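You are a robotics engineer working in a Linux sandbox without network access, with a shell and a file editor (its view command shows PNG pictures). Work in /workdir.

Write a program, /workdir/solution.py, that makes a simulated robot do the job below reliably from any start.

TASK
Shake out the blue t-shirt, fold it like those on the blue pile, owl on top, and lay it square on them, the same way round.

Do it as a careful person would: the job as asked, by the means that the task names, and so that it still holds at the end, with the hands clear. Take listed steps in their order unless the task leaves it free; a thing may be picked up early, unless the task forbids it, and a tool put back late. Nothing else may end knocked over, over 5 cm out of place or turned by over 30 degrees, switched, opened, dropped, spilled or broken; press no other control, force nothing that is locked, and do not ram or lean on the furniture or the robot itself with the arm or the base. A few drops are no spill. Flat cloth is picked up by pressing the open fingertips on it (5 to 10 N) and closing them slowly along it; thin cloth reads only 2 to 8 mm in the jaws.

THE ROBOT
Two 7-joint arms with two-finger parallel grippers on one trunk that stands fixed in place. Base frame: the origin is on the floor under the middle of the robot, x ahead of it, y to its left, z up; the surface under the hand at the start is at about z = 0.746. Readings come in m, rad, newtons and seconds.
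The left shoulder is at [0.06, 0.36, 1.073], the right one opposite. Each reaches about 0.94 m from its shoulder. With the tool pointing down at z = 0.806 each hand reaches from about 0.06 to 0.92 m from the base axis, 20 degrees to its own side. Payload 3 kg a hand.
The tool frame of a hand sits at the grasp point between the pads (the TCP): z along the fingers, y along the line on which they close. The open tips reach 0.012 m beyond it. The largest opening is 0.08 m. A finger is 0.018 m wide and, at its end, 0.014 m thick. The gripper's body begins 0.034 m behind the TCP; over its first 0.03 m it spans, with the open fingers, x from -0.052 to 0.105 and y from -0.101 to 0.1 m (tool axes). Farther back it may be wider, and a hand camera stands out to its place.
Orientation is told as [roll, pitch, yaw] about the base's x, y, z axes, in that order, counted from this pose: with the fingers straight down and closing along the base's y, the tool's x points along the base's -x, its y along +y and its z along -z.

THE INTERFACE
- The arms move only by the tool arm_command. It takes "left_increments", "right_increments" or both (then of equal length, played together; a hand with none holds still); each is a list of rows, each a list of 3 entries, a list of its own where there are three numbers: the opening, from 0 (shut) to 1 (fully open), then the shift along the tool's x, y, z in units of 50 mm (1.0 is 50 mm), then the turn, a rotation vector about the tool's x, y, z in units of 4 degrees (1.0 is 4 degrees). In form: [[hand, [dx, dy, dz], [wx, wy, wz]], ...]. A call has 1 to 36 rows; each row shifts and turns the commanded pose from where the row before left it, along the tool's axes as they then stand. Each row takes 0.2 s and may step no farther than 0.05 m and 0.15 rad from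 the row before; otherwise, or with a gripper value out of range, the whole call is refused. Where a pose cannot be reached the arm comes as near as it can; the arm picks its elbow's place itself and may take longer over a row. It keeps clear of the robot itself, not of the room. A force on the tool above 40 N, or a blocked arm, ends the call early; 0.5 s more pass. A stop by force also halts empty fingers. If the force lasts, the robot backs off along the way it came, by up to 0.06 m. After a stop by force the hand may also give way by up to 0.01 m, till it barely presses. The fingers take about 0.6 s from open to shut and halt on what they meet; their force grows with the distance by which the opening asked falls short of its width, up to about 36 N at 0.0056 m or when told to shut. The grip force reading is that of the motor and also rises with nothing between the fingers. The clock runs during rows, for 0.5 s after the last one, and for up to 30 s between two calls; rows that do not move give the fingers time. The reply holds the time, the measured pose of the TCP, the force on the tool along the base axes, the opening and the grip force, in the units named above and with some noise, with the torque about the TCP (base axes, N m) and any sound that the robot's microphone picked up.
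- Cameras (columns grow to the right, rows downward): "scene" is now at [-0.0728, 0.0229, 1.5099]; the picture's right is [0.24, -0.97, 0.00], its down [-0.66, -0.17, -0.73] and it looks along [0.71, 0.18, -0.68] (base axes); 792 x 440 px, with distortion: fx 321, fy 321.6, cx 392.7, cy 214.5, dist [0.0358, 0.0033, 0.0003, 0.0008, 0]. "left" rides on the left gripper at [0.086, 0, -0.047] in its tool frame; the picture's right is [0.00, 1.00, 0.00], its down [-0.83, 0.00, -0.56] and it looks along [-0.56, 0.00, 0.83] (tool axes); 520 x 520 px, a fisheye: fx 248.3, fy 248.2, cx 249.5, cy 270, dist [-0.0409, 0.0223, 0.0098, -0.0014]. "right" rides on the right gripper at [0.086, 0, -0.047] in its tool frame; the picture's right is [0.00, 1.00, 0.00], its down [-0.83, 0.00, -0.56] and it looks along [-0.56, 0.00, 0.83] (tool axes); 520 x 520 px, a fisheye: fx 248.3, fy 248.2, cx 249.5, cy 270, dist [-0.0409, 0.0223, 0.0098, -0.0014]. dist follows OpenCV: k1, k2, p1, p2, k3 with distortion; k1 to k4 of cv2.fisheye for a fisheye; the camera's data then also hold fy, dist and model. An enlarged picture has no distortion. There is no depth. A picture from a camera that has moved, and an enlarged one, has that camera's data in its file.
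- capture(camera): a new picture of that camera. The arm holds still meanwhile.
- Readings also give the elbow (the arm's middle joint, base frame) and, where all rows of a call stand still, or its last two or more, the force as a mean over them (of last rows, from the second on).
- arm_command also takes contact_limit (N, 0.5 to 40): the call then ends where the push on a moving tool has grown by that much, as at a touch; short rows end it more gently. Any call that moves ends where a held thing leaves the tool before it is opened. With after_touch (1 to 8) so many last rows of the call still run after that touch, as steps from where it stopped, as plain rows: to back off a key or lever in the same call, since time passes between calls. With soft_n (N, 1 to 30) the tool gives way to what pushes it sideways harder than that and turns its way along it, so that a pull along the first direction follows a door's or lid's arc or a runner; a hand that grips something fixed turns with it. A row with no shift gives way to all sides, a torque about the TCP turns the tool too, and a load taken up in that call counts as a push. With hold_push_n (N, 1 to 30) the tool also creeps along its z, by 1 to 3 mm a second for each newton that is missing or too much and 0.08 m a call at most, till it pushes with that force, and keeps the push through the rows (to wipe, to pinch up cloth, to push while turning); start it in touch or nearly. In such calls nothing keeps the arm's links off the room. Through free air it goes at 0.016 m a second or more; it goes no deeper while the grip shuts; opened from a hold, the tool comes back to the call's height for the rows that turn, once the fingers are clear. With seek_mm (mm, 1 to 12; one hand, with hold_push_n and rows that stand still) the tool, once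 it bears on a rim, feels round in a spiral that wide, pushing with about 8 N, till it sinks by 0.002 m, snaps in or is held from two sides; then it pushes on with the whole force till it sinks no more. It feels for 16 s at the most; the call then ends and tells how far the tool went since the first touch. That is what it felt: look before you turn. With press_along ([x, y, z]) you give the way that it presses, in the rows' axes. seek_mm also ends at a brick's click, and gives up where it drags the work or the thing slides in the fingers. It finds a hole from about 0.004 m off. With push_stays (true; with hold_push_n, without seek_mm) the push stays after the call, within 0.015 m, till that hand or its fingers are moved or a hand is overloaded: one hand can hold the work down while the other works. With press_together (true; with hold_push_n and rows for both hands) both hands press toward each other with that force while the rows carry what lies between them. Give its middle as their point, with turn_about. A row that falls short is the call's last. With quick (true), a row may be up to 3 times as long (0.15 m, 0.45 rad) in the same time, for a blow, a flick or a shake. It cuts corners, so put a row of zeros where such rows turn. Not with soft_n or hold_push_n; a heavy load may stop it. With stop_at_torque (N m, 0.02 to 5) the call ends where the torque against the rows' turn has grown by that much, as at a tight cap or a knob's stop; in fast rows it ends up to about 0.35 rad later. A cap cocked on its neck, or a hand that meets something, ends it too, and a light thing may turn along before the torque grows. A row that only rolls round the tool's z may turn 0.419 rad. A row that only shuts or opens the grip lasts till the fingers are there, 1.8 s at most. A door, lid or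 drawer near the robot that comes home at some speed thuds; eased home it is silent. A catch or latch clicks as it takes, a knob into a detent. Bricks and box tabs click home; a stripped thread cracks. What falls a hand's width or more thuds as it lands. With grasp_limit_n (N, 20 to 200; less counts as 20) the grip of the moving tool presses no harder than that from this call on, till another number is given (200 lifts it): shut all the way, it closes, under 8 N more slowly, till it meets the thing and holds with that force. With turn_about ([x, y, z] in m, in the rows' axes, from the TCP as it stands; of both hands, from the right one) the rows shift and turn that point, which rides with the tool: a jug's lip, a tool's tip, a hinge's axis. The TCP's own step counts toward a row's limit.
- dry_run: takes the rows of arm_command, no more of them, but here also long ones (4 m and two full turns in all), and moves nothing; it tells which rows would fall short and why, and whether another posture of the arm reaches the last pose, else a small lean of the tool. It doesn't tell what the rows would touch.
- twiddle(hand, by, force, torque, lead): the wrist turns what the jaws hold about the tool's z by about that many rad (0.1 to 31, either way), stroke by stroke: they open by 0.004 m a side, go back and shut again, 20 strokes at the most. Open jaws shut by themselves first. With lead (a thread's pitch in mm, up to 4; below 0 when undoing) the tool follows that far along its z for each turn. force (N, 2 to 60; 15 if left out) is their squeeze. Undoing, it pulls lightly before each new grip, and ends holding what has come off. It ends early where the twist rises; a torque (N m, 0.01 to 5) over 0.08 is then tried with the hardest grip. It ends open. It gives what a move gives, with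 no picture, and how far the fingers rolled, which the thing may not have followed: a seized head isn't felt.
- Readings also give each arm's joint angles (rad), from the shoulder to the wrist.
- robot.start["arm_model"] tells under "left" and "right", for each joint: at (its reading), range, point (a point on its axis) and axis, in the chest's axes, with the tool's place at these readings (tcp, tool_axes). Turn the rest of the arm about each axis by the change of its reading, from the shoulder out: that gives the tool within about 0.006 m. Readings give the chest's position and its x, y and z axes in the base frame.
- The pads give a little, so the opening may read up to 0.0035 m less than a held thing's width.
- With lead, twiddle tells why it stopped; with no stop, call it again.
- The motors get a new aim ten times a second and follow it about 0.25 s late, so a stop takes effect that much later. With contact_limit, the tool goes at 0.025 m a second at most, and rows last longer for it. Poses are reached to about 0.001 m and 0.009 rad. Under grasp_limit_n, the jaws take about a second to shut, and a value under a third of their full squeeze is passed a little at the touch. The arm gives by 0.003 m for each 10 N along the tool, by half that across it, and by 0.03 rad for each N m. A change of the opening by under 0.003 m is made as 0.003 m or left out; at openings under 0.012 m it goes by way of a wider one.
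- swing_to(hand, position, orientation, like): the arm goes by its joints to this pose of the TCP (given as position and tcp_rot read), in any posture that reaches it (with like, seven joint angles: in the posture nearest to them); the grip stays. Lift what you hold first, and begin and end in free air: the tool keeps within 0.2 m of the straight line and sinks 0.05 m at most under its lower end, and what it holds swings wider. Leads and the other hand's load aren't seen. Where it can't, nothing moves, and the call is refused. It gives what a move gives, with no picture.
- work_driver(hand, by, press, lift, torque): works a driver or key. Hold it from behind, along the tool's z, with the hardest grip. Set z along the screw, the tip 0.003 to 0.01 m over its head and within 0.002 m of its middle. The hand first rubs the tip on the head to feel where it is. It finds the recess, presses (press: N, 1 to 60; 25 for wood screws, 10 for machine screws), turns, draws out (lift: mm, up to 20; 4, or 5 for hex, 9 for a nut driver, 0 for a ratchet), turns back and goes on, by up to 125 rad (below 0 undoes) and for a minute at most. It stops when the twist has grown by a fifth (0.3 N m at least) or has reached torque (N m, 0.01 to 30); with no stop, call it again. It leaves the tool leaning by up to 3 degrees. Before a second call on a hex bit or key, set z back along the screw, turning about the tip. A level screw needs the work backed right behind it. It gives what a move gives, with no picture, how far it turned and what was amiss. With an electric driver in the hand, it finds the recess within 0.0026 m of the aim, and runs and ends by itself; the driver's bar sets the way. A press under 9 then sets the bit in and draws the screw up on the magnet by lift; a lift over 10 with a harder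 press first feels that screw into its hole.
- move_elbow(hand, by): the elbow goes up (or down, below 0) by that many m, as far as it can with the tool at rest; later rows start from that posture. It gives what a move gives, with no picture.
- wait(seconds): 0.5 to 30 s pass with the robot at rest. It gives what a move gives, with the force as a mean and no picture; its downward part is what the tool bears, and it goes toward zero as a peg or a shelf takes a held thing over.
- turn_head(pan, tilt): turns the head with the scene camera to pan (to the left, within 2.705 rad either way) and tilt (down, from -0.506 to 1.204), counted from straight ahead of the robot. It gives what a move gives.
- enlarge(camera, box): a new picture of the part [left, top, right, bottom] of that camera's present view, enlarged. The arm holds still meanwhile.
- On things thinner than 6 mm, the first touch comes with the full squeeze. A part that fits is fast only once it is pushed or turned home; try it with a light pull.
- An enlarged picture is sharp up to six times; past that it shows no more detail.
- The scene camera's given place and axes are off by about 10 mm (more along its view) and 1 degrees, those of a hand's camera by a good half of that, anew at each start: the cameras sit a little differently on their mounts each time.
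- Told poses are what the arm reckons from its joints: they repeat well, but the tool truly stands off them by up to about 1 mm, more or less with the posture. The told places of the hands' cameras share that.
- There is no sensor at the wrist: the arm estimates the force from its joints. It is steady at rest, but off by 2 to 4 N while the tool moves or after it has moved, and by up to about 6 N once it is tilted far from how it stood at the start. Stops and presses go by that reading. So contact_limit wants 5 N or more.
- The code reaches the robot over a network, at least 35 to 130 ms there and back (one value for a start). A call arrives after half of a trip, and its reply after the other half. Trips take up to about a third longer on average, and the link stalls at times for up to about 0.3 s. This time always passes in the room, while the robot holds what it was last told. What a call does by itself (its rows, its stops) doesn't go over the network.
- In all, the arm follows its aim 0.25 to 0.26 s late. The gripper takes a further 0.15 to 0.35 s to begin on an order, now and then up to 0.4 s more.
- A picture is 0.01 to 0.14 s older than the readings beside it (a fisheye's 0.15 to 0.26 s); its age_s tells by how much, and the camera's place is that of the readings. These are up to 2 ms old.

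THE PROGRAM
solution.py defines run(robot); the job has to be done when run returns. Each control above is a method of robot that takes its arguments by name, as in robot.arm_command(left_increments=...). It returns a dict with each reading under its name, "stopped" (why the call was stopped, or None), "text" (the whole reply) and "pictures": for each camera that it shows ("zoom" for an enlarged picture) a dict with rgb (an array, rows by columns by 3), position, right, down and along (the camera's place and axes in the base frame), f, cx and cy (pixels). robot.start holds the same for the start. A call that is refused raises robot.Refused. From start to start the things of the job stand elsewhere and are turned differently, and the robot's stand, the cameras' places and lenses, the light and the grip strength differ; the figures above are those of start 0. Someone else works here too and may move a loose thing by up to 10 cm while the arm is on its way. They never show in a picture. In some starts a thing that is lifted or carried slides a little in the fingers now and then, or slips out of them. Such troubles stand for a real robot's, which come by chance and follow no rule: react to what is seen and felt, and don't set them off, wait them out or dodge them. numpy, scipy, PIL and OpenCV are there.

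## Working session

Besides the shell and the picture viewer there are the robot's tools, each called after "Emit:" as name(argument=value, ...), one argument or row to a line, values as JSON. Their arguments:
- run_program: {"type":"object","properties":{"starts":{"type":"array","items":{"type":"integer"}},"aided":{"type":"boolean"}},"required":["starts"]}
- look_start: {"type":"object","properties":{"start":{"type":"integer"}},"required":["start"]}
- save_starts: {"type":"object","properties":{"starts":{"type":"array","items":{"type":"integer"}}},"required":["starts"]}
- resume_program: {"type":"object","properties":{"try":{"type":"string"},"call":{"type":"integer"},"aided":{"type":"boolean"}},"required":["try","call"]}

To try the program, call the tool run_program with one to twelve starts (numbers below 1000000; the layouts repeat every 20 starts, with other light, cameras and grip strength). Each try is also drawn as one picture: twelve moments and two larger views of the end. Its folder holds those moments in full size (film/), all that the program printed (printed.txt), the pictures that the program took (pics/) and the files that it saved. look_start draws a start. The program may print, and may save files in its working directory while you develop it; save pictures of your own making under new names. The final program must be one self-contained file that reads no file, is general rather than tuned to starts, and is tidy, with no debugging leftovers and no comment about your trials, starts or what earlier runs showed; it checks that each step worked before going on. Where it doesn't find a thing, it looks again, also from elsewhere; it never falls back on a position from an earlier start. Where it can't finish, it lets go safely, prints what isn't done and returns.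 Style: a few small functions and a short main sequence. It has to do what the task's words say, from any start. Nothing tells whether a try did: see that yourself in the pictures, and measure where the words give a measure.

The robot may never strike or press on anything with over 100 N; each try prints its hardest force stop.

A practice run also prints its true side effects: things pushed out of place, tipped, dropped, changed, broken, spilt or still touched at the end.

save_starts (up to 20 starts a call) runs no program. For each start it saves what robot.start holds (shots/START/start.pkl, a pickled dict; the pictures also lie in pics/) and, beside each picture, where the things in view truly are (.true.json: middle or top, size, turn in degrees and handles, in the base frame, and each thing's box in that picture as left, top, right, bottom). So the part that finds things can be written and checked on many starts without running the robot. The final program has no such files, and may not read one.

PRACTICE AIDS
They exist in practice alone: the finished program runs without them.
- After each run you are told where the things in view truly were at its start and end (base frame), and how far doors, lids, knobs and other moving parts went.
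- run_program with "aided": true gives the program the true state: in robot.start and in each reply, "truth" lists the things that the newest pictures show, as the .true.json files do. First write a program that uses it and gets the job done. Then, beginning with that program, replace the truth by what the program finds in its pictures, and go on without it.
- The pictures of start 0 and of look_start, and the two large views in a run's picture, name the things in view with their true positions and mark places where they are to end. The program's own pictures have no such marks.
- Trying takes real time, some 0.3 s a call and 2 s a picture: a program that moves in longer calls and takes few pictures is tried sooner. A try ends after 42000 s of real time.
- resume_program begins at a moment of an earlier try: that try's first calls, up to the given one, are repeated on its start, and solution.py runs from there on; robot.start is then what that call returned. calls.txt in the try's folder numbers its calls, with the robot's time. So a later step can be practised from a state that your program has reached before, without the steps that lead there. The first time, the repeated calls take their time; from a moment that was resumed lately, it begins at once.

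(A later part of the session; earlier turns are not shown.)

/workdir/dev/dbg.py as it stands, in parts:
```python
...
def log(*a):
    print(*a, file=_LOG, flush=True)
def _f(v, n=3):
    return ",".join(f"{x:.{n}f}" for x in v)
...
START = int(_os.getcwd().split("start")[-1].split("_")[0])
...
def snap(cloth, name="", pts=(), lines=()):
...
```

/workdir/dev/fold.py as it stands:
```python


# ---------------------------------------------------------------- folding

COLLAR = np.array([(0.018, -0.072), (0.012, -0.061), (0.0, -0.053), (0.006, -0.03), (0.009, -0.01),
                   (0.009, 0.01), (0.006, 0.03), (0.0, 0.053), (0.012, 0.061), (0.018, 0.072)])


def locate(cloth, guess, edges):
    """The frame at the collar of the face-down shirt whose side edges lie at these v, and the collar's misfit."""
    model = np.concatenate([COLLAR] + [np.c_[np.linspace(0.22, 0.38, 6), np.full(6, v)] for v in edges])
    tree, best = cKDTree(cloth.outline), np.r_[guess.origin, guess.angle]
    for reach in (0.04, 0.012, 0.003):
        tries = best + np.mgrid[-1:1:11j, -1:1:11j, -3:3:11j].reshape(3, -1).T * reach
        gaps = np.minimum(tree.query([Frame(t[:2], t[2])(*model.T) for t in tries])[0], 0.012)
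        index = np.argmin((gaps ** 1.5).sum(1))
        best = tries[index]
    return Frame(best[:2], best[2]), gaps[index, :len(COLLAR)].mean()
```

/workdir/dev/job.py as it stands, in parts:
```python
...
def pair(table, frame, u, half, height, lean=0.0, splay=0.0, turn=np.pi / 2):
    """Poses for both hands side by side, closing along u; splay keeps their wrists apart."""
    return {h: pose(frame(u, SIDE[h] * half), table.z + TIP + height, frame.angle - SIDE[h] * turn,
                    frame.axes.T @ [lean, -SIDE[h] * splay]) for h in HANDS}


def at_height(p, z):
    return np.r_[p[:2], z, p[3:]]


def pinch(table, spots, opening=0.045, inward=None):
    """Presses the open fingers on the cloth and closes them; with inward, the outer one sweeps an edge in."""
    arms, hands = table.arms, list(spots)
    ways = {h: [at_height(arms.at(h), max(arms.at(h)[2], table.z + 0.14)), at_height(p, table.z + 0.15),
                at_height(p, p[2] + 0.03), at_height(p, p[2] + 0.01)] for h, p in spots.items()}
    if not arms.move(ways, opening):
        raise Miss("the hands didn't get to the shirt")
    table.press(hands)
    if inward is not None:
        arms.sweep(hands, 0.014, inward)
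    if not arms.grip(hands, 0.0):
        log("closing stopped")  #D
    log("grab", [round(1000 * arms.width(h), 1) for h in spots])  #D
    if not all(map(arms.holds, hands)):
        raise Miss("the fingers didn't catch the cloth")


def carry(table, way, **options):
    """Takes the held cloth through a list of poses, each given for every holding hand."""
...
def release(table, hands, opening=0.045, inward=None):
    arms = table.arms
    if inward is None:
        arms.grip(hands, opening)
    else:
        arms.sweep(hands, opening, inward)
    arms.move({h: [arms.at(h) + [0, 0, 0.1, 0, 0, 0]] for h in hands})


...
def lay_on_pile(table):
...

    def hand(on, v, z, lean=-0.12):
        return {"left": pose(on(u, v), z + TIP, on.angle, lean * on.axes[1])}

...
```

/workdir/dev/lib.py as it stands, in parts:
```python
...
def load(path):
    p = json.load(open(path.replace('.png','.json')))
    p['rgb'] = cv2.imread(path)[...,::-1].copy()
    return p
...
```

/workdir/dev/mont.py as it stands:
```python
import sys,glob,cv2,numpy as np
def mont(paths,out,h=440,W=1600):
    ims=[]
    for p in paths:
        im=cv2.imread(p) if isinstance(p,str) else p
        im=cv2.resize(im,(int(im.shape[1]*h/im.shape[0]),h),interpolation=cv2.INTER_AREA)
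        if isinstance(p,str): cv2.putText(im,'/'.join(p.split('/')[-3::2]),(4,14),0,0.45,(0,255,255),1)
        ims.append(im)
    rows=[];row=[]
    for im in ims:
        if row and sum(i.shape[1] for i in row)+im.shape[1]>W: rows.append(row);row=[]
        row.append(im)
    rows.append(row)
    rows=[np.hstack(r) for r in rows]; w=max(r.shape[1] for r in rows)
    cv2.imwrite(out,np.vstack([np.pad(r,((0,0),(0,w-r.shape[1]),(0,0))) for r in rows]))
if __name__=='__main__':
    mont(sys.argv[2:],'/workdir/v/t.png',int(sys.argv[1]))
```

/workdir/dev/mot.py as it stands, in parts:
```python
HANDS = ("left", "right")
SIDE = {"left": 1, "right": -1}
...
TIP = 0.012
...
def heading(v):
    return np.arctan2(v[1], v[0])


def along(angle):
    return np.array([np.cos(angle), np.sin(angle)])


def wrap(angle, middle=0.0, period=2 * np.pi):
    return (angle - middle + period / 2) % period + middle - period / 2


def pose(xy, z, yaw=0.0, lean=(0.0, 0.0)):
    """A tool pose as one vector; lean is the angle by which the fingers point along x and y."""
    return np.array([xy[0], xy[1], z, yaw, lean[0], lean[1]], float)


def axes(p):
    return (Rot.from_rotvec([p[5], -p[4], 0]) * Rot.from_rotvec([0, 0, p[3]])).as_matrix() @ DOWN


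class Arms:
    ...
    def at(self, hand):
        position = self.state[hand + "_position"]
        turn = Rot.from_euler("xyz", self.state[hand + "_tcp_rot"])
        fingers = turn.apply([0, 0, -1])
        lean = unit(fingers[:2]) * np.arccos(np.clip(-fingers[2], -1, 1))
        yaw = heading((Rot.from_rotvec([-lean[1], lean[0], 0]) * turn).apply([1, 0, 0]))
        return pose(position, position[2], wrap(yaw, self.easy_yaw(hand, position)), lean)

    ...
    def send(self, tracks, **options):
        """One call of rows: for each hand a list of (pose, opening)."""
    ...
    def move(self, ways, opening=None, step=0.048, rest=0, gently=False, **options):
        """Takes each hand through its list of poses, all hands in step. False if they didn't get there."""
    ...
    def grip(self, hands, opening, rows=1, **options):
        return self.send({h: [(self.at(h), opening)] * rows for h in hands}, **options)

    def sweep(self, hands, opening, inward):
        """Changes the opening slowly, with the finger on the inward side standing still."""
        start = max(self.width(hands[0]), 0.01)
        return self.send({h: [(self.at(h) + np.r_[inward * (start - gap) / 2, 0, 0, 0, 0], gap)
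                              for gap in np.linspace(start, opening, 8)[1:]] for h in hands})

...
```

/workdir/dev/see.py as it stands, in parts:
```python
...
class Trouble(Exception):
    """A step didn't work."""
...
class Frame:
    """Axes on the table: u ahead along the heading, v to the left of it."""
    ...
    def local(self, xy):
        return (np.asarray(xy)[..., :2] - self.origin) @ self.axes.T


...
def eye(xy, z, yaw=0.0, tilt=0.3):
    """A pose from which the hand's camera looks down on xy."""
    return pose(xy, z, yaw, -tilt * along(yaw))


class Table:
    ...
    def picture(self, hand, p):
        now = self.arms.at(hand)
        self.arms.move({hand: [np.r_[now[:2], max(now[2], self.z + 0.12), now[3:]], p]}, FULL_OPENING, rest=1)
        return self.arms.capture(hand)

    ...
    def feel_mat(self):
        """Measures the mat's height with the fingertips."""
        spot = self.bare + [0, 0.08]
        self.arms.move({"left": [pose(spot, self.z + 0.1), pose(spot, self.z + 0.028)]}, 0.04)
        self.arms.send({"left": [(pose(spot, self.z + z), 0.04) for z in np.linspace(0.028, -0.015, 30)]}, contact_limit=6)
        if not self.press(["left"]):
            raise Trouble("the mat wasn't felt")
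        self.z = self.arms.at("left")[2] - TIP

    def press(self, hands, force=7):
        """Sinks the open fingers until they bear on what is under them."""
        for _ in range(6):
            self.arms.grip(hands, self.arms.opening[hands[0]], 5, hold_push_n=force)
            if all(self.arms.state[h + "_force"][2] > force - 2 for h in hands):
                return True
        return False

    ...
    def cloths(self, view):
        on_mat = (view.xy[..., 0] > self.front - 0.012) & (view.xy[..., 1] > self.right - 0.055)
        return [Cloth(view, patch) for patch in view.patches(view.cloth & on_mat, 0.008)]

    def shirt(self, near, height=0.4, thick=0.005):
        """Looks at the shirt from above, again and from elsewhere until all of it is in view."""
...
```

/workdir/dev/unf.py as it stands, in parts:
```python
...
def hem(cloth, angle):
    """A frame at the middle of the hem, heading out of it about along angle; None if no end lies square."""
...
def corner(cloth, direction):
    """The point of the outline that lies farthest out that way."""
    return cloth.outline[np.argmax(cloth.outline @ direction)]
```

View /workdir/v/t.png

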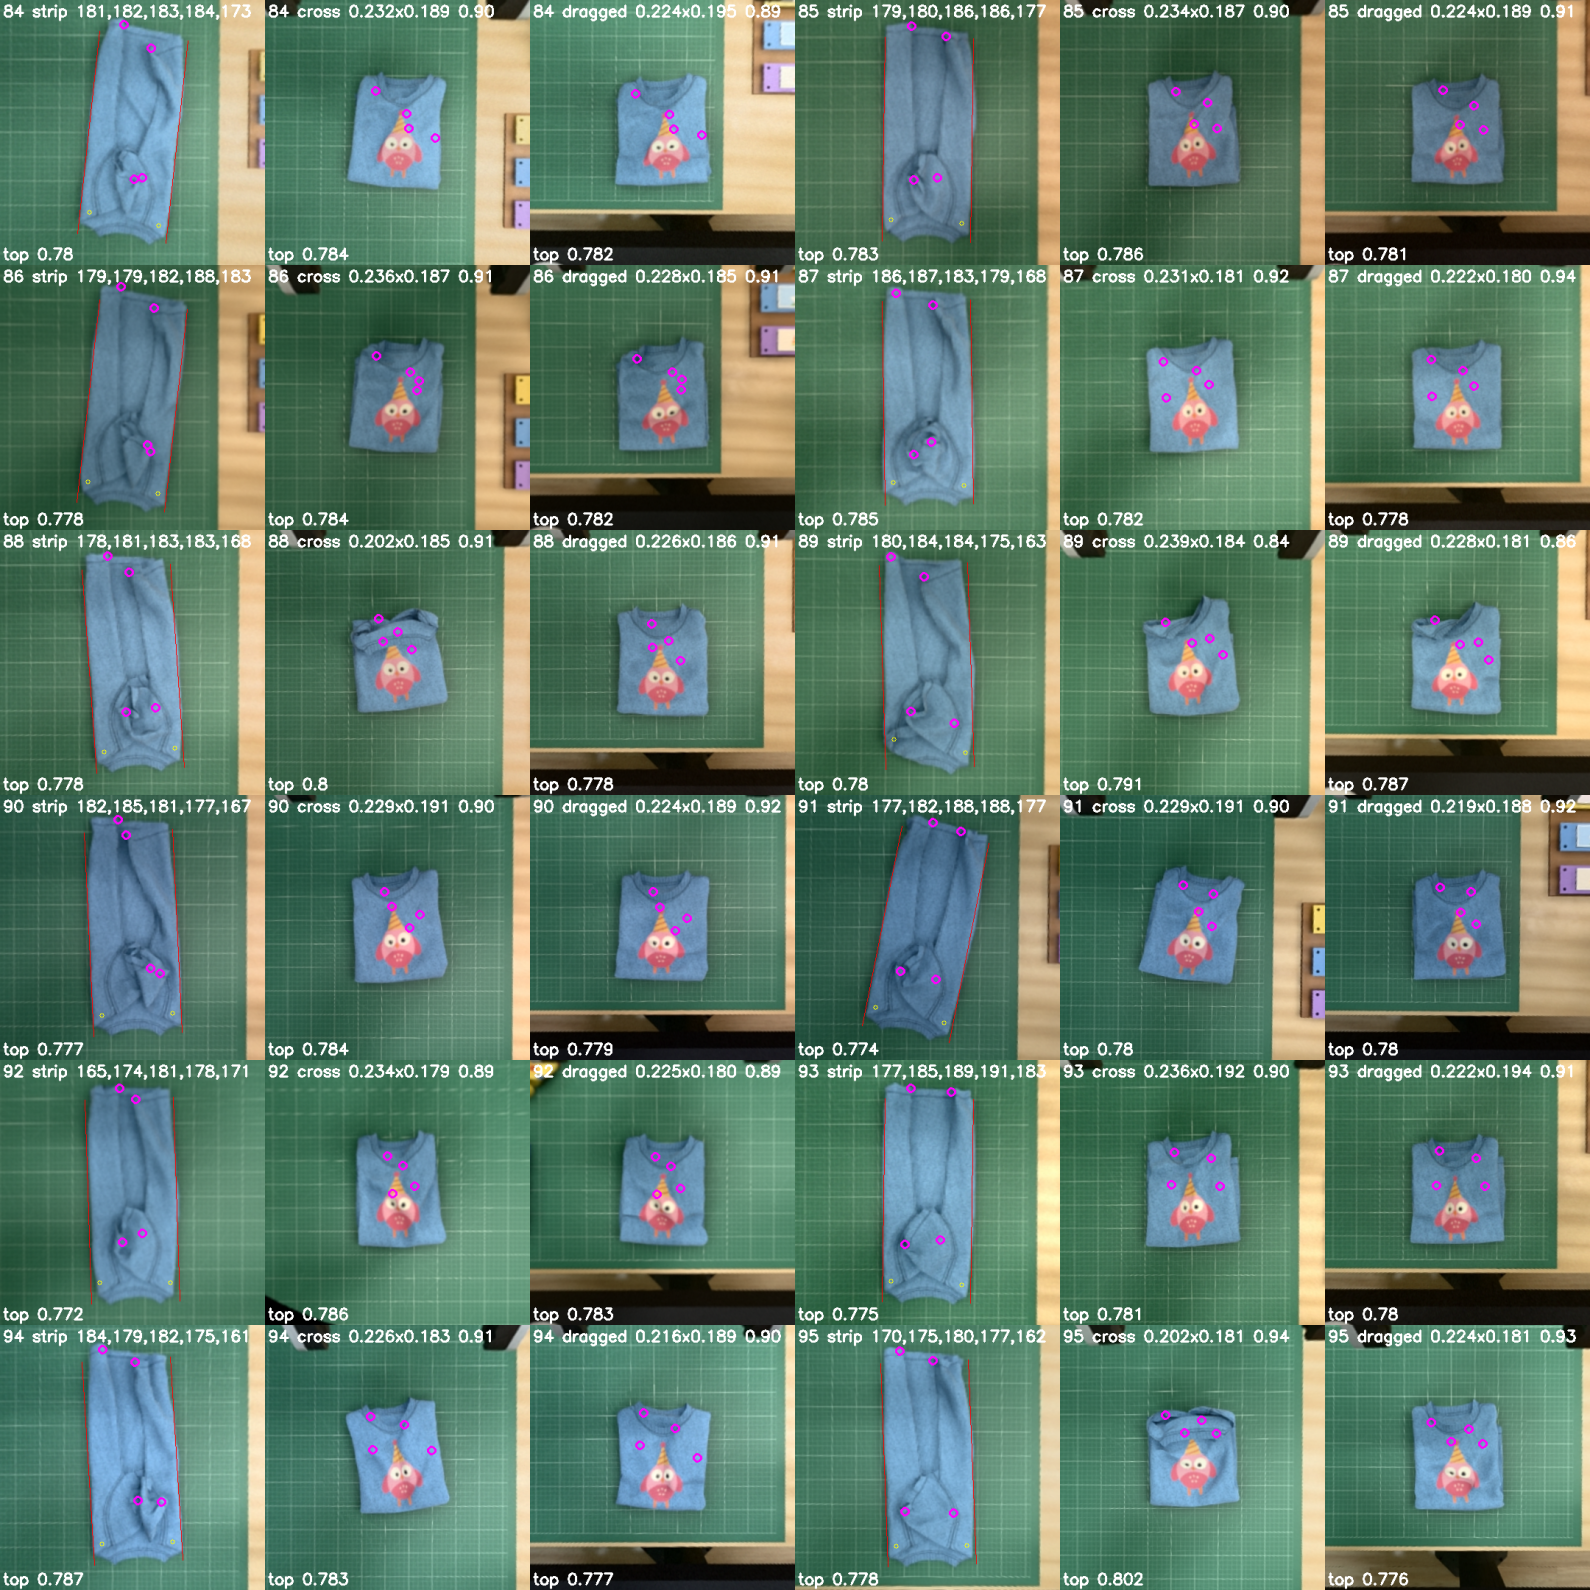

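```bash
cd /workdir/dev; ls ../runs/026_start95/film; python3 - <<'E'
import cv2,glob
from mont import mont
im=cv2.imread('../runs/026_start95/film.png'); print(im.shape)
ims=[]
for s in (95,88,85):
    im=cv2.imread(f'../runs/026_start{s}/film.png'); h=im.shape[0]
    ims.append(im[int(h*0.56):])
mont(ims,'/workdir/v/t.png',500,1620)
E
python3 - <<'E'
import json,glob
for f in sorted(glob.glob('/workdir/shots/*/pics/*scene*.true.json'))[:1]:
    d=json.load(open(f))
    for t in (d if isinstance(d,list) else d.get('things',d)):
        if 'shirt' in t['name']: print(t)
E
```

```text
00_0s.png
01_18s.png
02_40s.png
03_59s.png
04_78s.png
05_106s.png
06_120s.png
07_141s.png
08_171s.png
09_206s.png
10_248s.png
11_278s.png
(1000, 1280, 3)
{'name': 'blue t-shirt', 'centre': [0.692, 0.244, 0.774], 'corners': [[0.582, 0.271, 0.746], [0.765, 0.14, 0.75], [0.798, 0.223, 0.744], [0.6, 0.325, 0.745]], 'top_z': 0.853, 'own_corners': [[0.616, 0.222, 0.743], [0.684, 0.246, 0.743], [0.762, 0.159, 0.743], [0.621, 0.307, 0.743]], 'lies_open': 0.2, 'neck': [0.779, 0.241, 0.747], 'box': [356, 190, 420, 242]}
```

View /workdir/v/t.png

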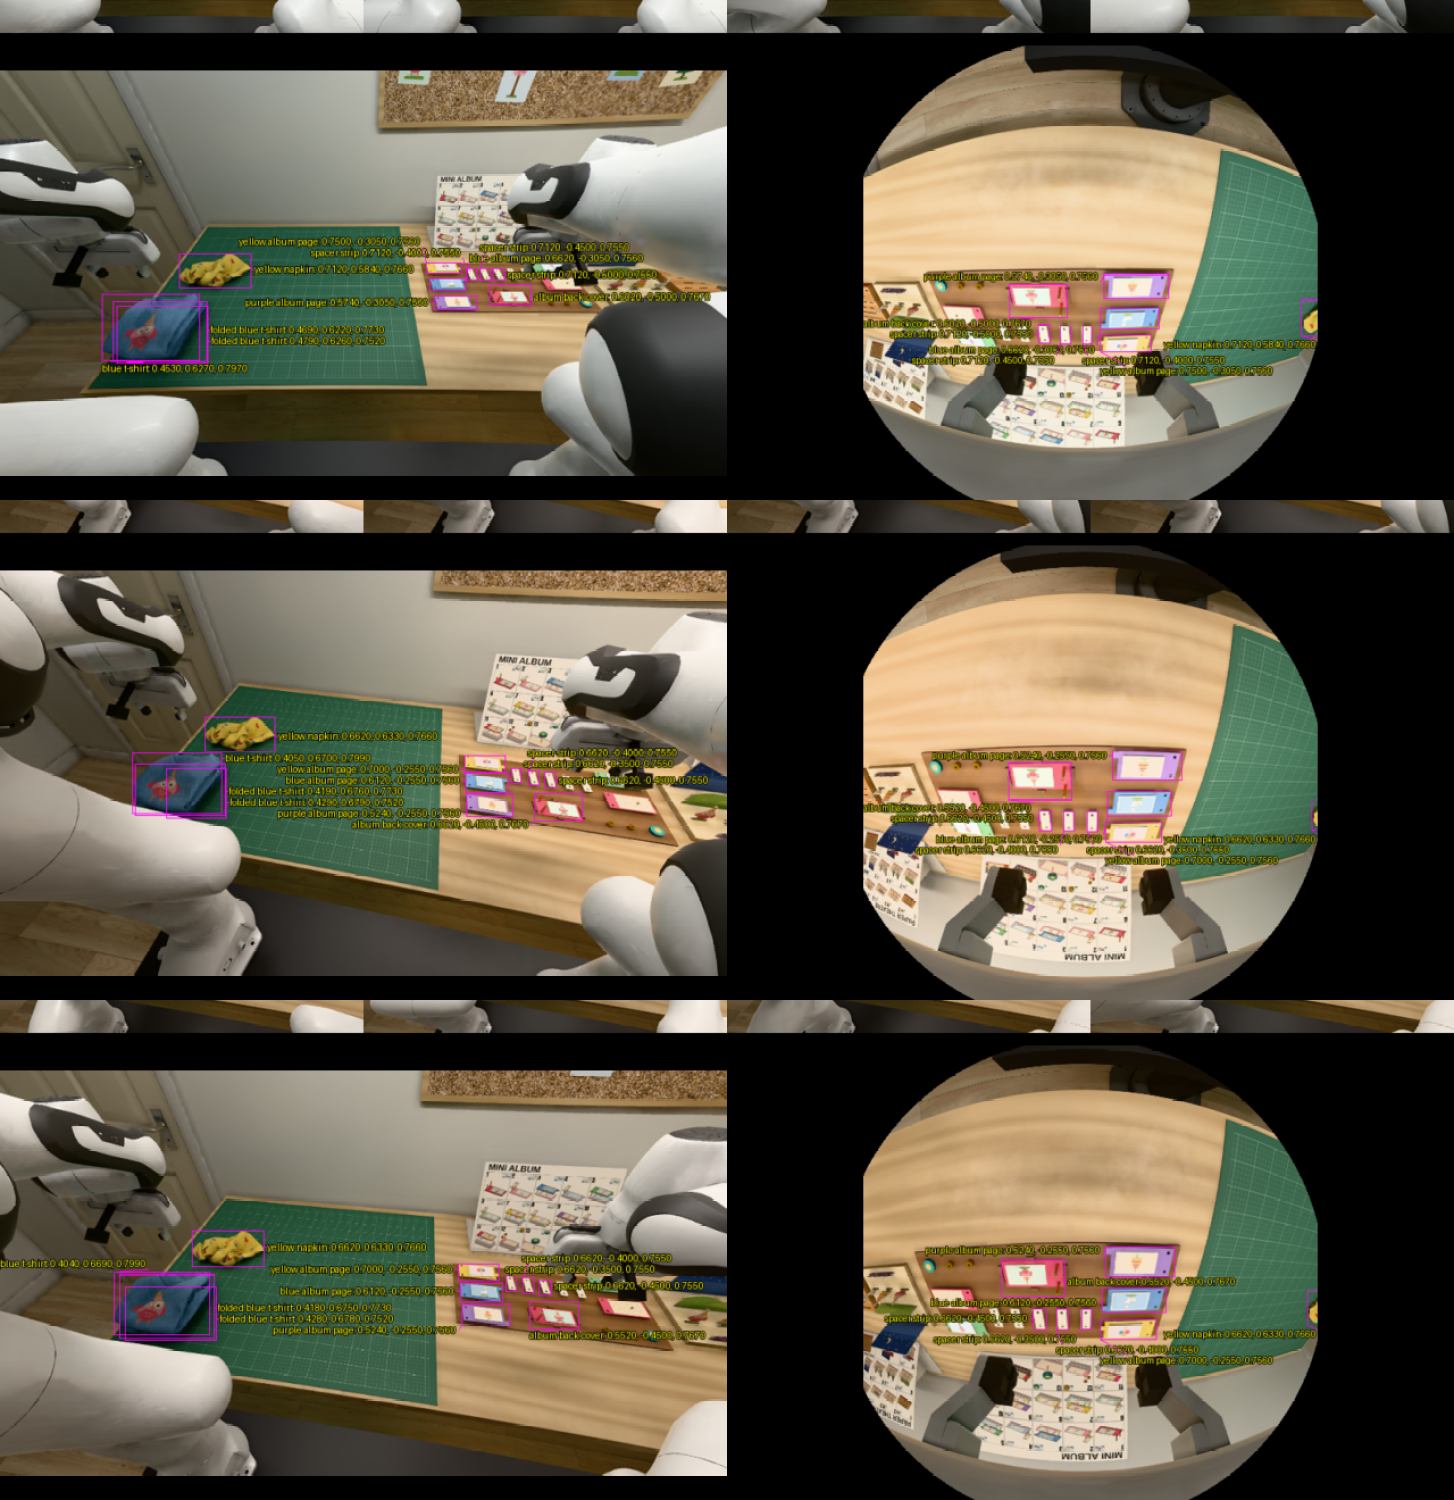

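```bash
cd /workdir/dev; for s in 84 85 86 87 88 89 90 91 92 93 94 95; do echo -n "$s "; grep '    T' ../runs/026_start$s/log.txt | tail -2 | head -1 | sed 's/.*mid/mid/' | tr '\n' ' '; grep -B3 '^grab' ../runs/026_start$s/log.txt | tail -4 | head -1 | sed 's/.*l:/ /' | cut -c1-62 | tr '\n' ' '; grep '^grab' ../runs/026_start$s/log.txt | tail -1; done; python3 - <<'E'
import json,glob
seen=0
for f in sorted(glob.glob('/workdir/shots/*/pics/*.true.json')):
    d=json.load(open(f))
    for t in (d if isinstance(d,list) else d.get('things',d)):
        if 'folded' in t['name'] and seen<2: print(t); seen+=1
E
```

```text
84 mid 0.412,0.765,0.797 size 0.205,0.211,0.184 N 0.519,0.767,0.789 open 0.29 top 0.832  0.398,0.188,0.759 0.05,0.01,-0.11 F-1,0,9 w67.3 e1.34 q0.2,0. grab [8.6]
85 mid 0.406,0.673,0.794 size 0.183,0.205,0.182 N 0.507,0.680,0.785 open 0.26 top 0.838  0.408,0.171,0.760 -0.00,0.00,-0.12 F-4,-1,9 w67.7 e1.34 q0.3, grab [7.2]
86 mid 0.404,0.777,0.799 size 0.174,0.206,0.194 N 0.517,0.773,0.785 open 0.27 top 0.825  0.399,0.183,0.760 0.05,0.01,-0.12 F-2,3,5 w68.0 e1.34 q0.3,0. grab [10.8]
87 mid 0.404,0.624,0.797 size 0.175,0.201,0.192 N 0.509,0.630,0.785 open 0.28 top 0.829  0.420,0.171,0.760 -0.00,-0.00,-0.13 F-1,0,5 w67.9 e1.34 q0.4, grab [8.4]
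88 mid 0.411,0.674,0.792 size 0.183,0.200,0.176 N 0.511,0.678,0.787 open 0.25 top 0.836  0.420,0.171,0.760 0.00,0.00,-0.11 F-2,1,7 w67.5 e1.34 q0.3,0. grab [8.6]
89 mid 0.409,0.680,0.798 size 0.168,0.213,0.181 N 0.517,0.691,0.789 open 0.25 top 0.835  0.395,0.172,0.760 -0.00,0.00,-0.12 F-2,-1,7 w67.5 e1.32 q-1.8 grab [7.0]
90 mid 0.406,0.619,0.794 size 0.178,0.190,0.228 N 0.516,0.640,0.785 open 0.29 top 0.835  0.417,0.169,0.760 -0.03,0.00,-0.12 F1,-2,7 w67.2 e1.34 q0.4,0 grab [8.6]
91 mid 0.405,0.776,0.799 size 0.186,0.201,0.178 N 0.513,0.770,0.786 open 0.28 top 0.825  0.411,0.193,0.759 0.04,0.01,-0.11 F-0,-2,7 w67.8 e1.34 q0.3,0 grab [9.7]
92 mid 0.413,0.477,0.799 size 0.171,0.205,0.163 N 0.515,0.471,0.785 open 0.26 top 0.83  0.402,0.171,0.760 -0.00,-0.00,-0.12 F-1,2,8 w67.9 e1.34 q0.3, grab [9.7]
93 mid 0.407,0.679,0.803 size 0.187,0.207,0.174 N 0.513,0.679,0.786 open 0.27 top 0.831  0.403,0.173,0.762 -0.00,-0.00,-0.12 F1,0,5 w67.9 e1.34 q0.2,0 grab [9.4]
94 mid 0.412,0.620,0.793 size 0.177,0.203,0.199 N 0.513,0.632,0.785 open 0.27 top 0.83  0.416,0.168,0.760 -0.05,-0.01,-0.12 F-0,2,8 w67.9 e1.34 q0.3, grab [8.4]
95 mid 0.461,0.631,0.797 size 0.181,0.208,0.172 N 0.569,0.630,0.785 open 0.27 top 0.835  0.474,0.170,0.760 0.03,0.01,-0.12 F0,0,5 w67.8 e1.32 q0.3,0.4 grab [9.0]
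```

```bash
cd /workdir/dev; python3 - <<'E'
s=open('see.py').read()
s=s.replace('''        self.arms.move({"left": [pose(spot, self.z + 0.1), pose(spot, self.z + 0.028)]}, 0.04)
        self.arms.send({"left": [(pose(spot, self.z + z), 0.04) for z in np.linspace(0.028, -0.015, 30)]}, contact_limit=6)
        if not self.press(["left"]):
            raise Trouble("the mat wasn't felt")
        self.z = self.arms.at("left")[2] - TIP
''','''        self.arms.move({"left": [pose(spot, self.z + 0.1), pose(spot, self.z + 0.03)]}, 0.04)
        for _ in range(4):
            creep = [(self.arms.at("left") - [0, 0, 0.0004 * row, 0, 0, 0], 0.04) for row in range(1, 37)]
            if not self.arms.send({"left": creep}, contact_limit=6):
                self.z = self.arms.at("left")[2] - TIP
                return
        raise Trouble("the mat wasn't felt")
''')
open('see.py','w').write(s)
s=open('job.py').read()
s=s.replace('''    arms.move({h: [arms.at(h) + [0, 0, 0.1, 0, 0, 0]] for h in hands})''','''    arms.move({h: [arms.at(h) - np.r_[0.1 * axes(arms.at(h))[:, 2], 0, 0, 0]] for h in hands})''')
s=s.replace('''    if inward is not None:
        arms.sweep(hands, 0.014, inward)''','''    if inward is not None:
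        arms.move({h: [at_height(arms.at(h), max(arms.at(h)[2], p[2]))] for h, p in spots.items()})
        arms.sweep(hands, 0.014, inward)''')
s=s.replace('''    def hand(on, v, z, lean=-0.12):''','''    pile = Frame(pile(0.006, 0), pile.angle)

    def hand(on, v, z, lean=-0.12):''')
open('job.py','w').write(s)
E
cat > x27.py <<'E'

WAYS = dict(
    A=[(0.02,0,0.28),(0.05,0.12,0.27),(0.1,-0.04,0.27)],
    B=[(0.02,0,0.25),(0.05,0.12,0.24),(0.1,-0.04,0.24)],
    C=[(0.02,0,0.30),(0.05,0.12,0.28),(0.1,-0.04,0.23)],
    D=[(0.02,0,0.28),(0.05,0.12,0.27),(0.1,0.0,0.26)],
    E=[(0.02,0,0.28),(0.04,0.12,0.27),(0.08,-0.07,0.26),(0.14,0.03,0.24)],
    F=[(0.02,0.1,0.28),(0.05,-0.07,0.27),(0.1,0.04,0.26)],
    G=[(0.02,-0.04,0.28),(0.05,0.15,0.27),(0.1,-0.04,0.26)],
    H=[(0.02,0,0.22),(0.06,0.12,0.21),(0.12,-0.04,0.21)])

def spread1(table, frame, name, cloth):
    end = hem(cloth, frame.angle)
    if end is None or abs(wrap(end.angle)) > 1.0:
        raise Trouble("the hem wasn't found")
    left, right = (corner(cloth, along(end.angle + SIDE[h] * np.pi / 4)) for h in HANDS)
    end, half = Frame((left + right) / 2, heading(left - right) - np.pi / 2), np.linalg.norm(left - right) / 2 - 0.015
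    pinch(table, pair(table, end, -0.01, half, -0.002))
    P = lambda u, v, h: pair(table, Frame(frame(0, min(v, frame.local(table.pile.origin)[1] - 0.34)), frame.angle), u, half, h)
    way = WAYS[name]
    carry(table, [P(0.28, 0, 0.12), P(0.12, 0, 0.3)])
    carry(table, [P(-0.04, way[0][1], 0.44)], gently=True)
    carry(table, [P(*w) for w in way + [(0.3, 0, 0.12), (0.395, 0, 0.012)]], step=0.035)
    release(table, HANDS)
    table.near = frame(0.2, 0)
    cloth = table.shirt(table.near)
    f, misfit = locate(cloth, frame, [-0.157, 0.157])
    u, v = f.local(cloth.outline).T
    t = shirt(table.arms, True)
    c = f.local(np.array(t["own_corners"]))
    log("FLAT", START, name, _f([v.max(), v.min(), c[3, 1], c[2, 1], t["top_z"]]), _f([misfit, cloth.area], 4), _f(frame.local(f.origin)), _f([f.angle - frame.angle], 2))
    snap(cloth, "flat " + name)
    return cloth

def spread(table, frame):
    k = START % 12
    cloth = table.shirt(table.near)
    for i in range(5):
        cloth = spread1(table, frame, "ABCDEFGH"[(k + 3 * i) % 8], cloth)
    spread1(table, frame, "ACE"[k % 3], cloth)

_lay = lay_on_pile
def lay_on_pile(table):
    _lay(table)
    k, arms, top, pile = START % 12, table.arms, table.z + 0.042, table.pile
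    def stereo(name):
        for v in (-0.07, 0.07):
            table.picture("left", eye(pile(0.04, v), top + 0.2))
        log("STEREO", name, arms.n, shirt(arms, True)["top_z"], shirt(arms, True)["centre"], _f(pile.origin))
    stereo("before")
    def pat(u, v, opening, yaw=0.0, h=0.012):
        return [pose(pile(u, v), top + TIP + z, yaw) for z in (0.065, h, 0.065)]
    if k % 4 == 0:
        arms.move({"left": [pose(pile(0, 0.05), top + 0.1, -np.pi / 2 + np.pi)] + sum([pat(0, v, 0.06, np.pi / 2) for v in (0.06, 0.02, -0.02)], [])}, 0.06, step=0.02)
    elif k % 4 == 1:
        arms.move({"left": [pose(pile(0, 0.0), top + 0.1)] + sum([pat(u, 0.0, 0.08) for u in (-0.07, -0.02, 0.03)], [])}, 0.08, step=0.02)
    elif k % 4 == 2:
        arms.move({"left": [pose(pile(0, 0.0), top + 0.1, np.pi / 2)] + [pose(pile(0, v), top + TIP + z, np.pi / 2) for v, z in ((0, 0.06), (0, 0.025), (0.1, 0.022), (0.11, 0.07))]}, 0.06, step=0.02)
    else:
        arms.move({"left": [pose(pile(0, 0.0), top + 0.1)]}, 0.02)
        for u in (0.03, -0.04):
            arms.move({"left": [pose(pile(u, 0), top + 0.08), pose(pile(u, 0), top + TIP + 0.022)]}, 0.02, step=0.02)
            arms.grip(["left"], 0.08)
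            arms.move({"left": [pose(pile(u, 0), top + 0.08)]})
            arms.grip(["left"], 0.02)
    stereo("after")
    view = table.view("left", eye(pile.origin + [0.05, 0], top + 0.28), pile.origin, 0.27, top + 0.015)
    snap(max(table.cloths(view), key=lambda c: c.area), f"patted {k % 4}")
E
./build.sh head.py mot.py vis.py see.py unf.py fold.py dbg.py job.py x27.py
```

```text
built
```

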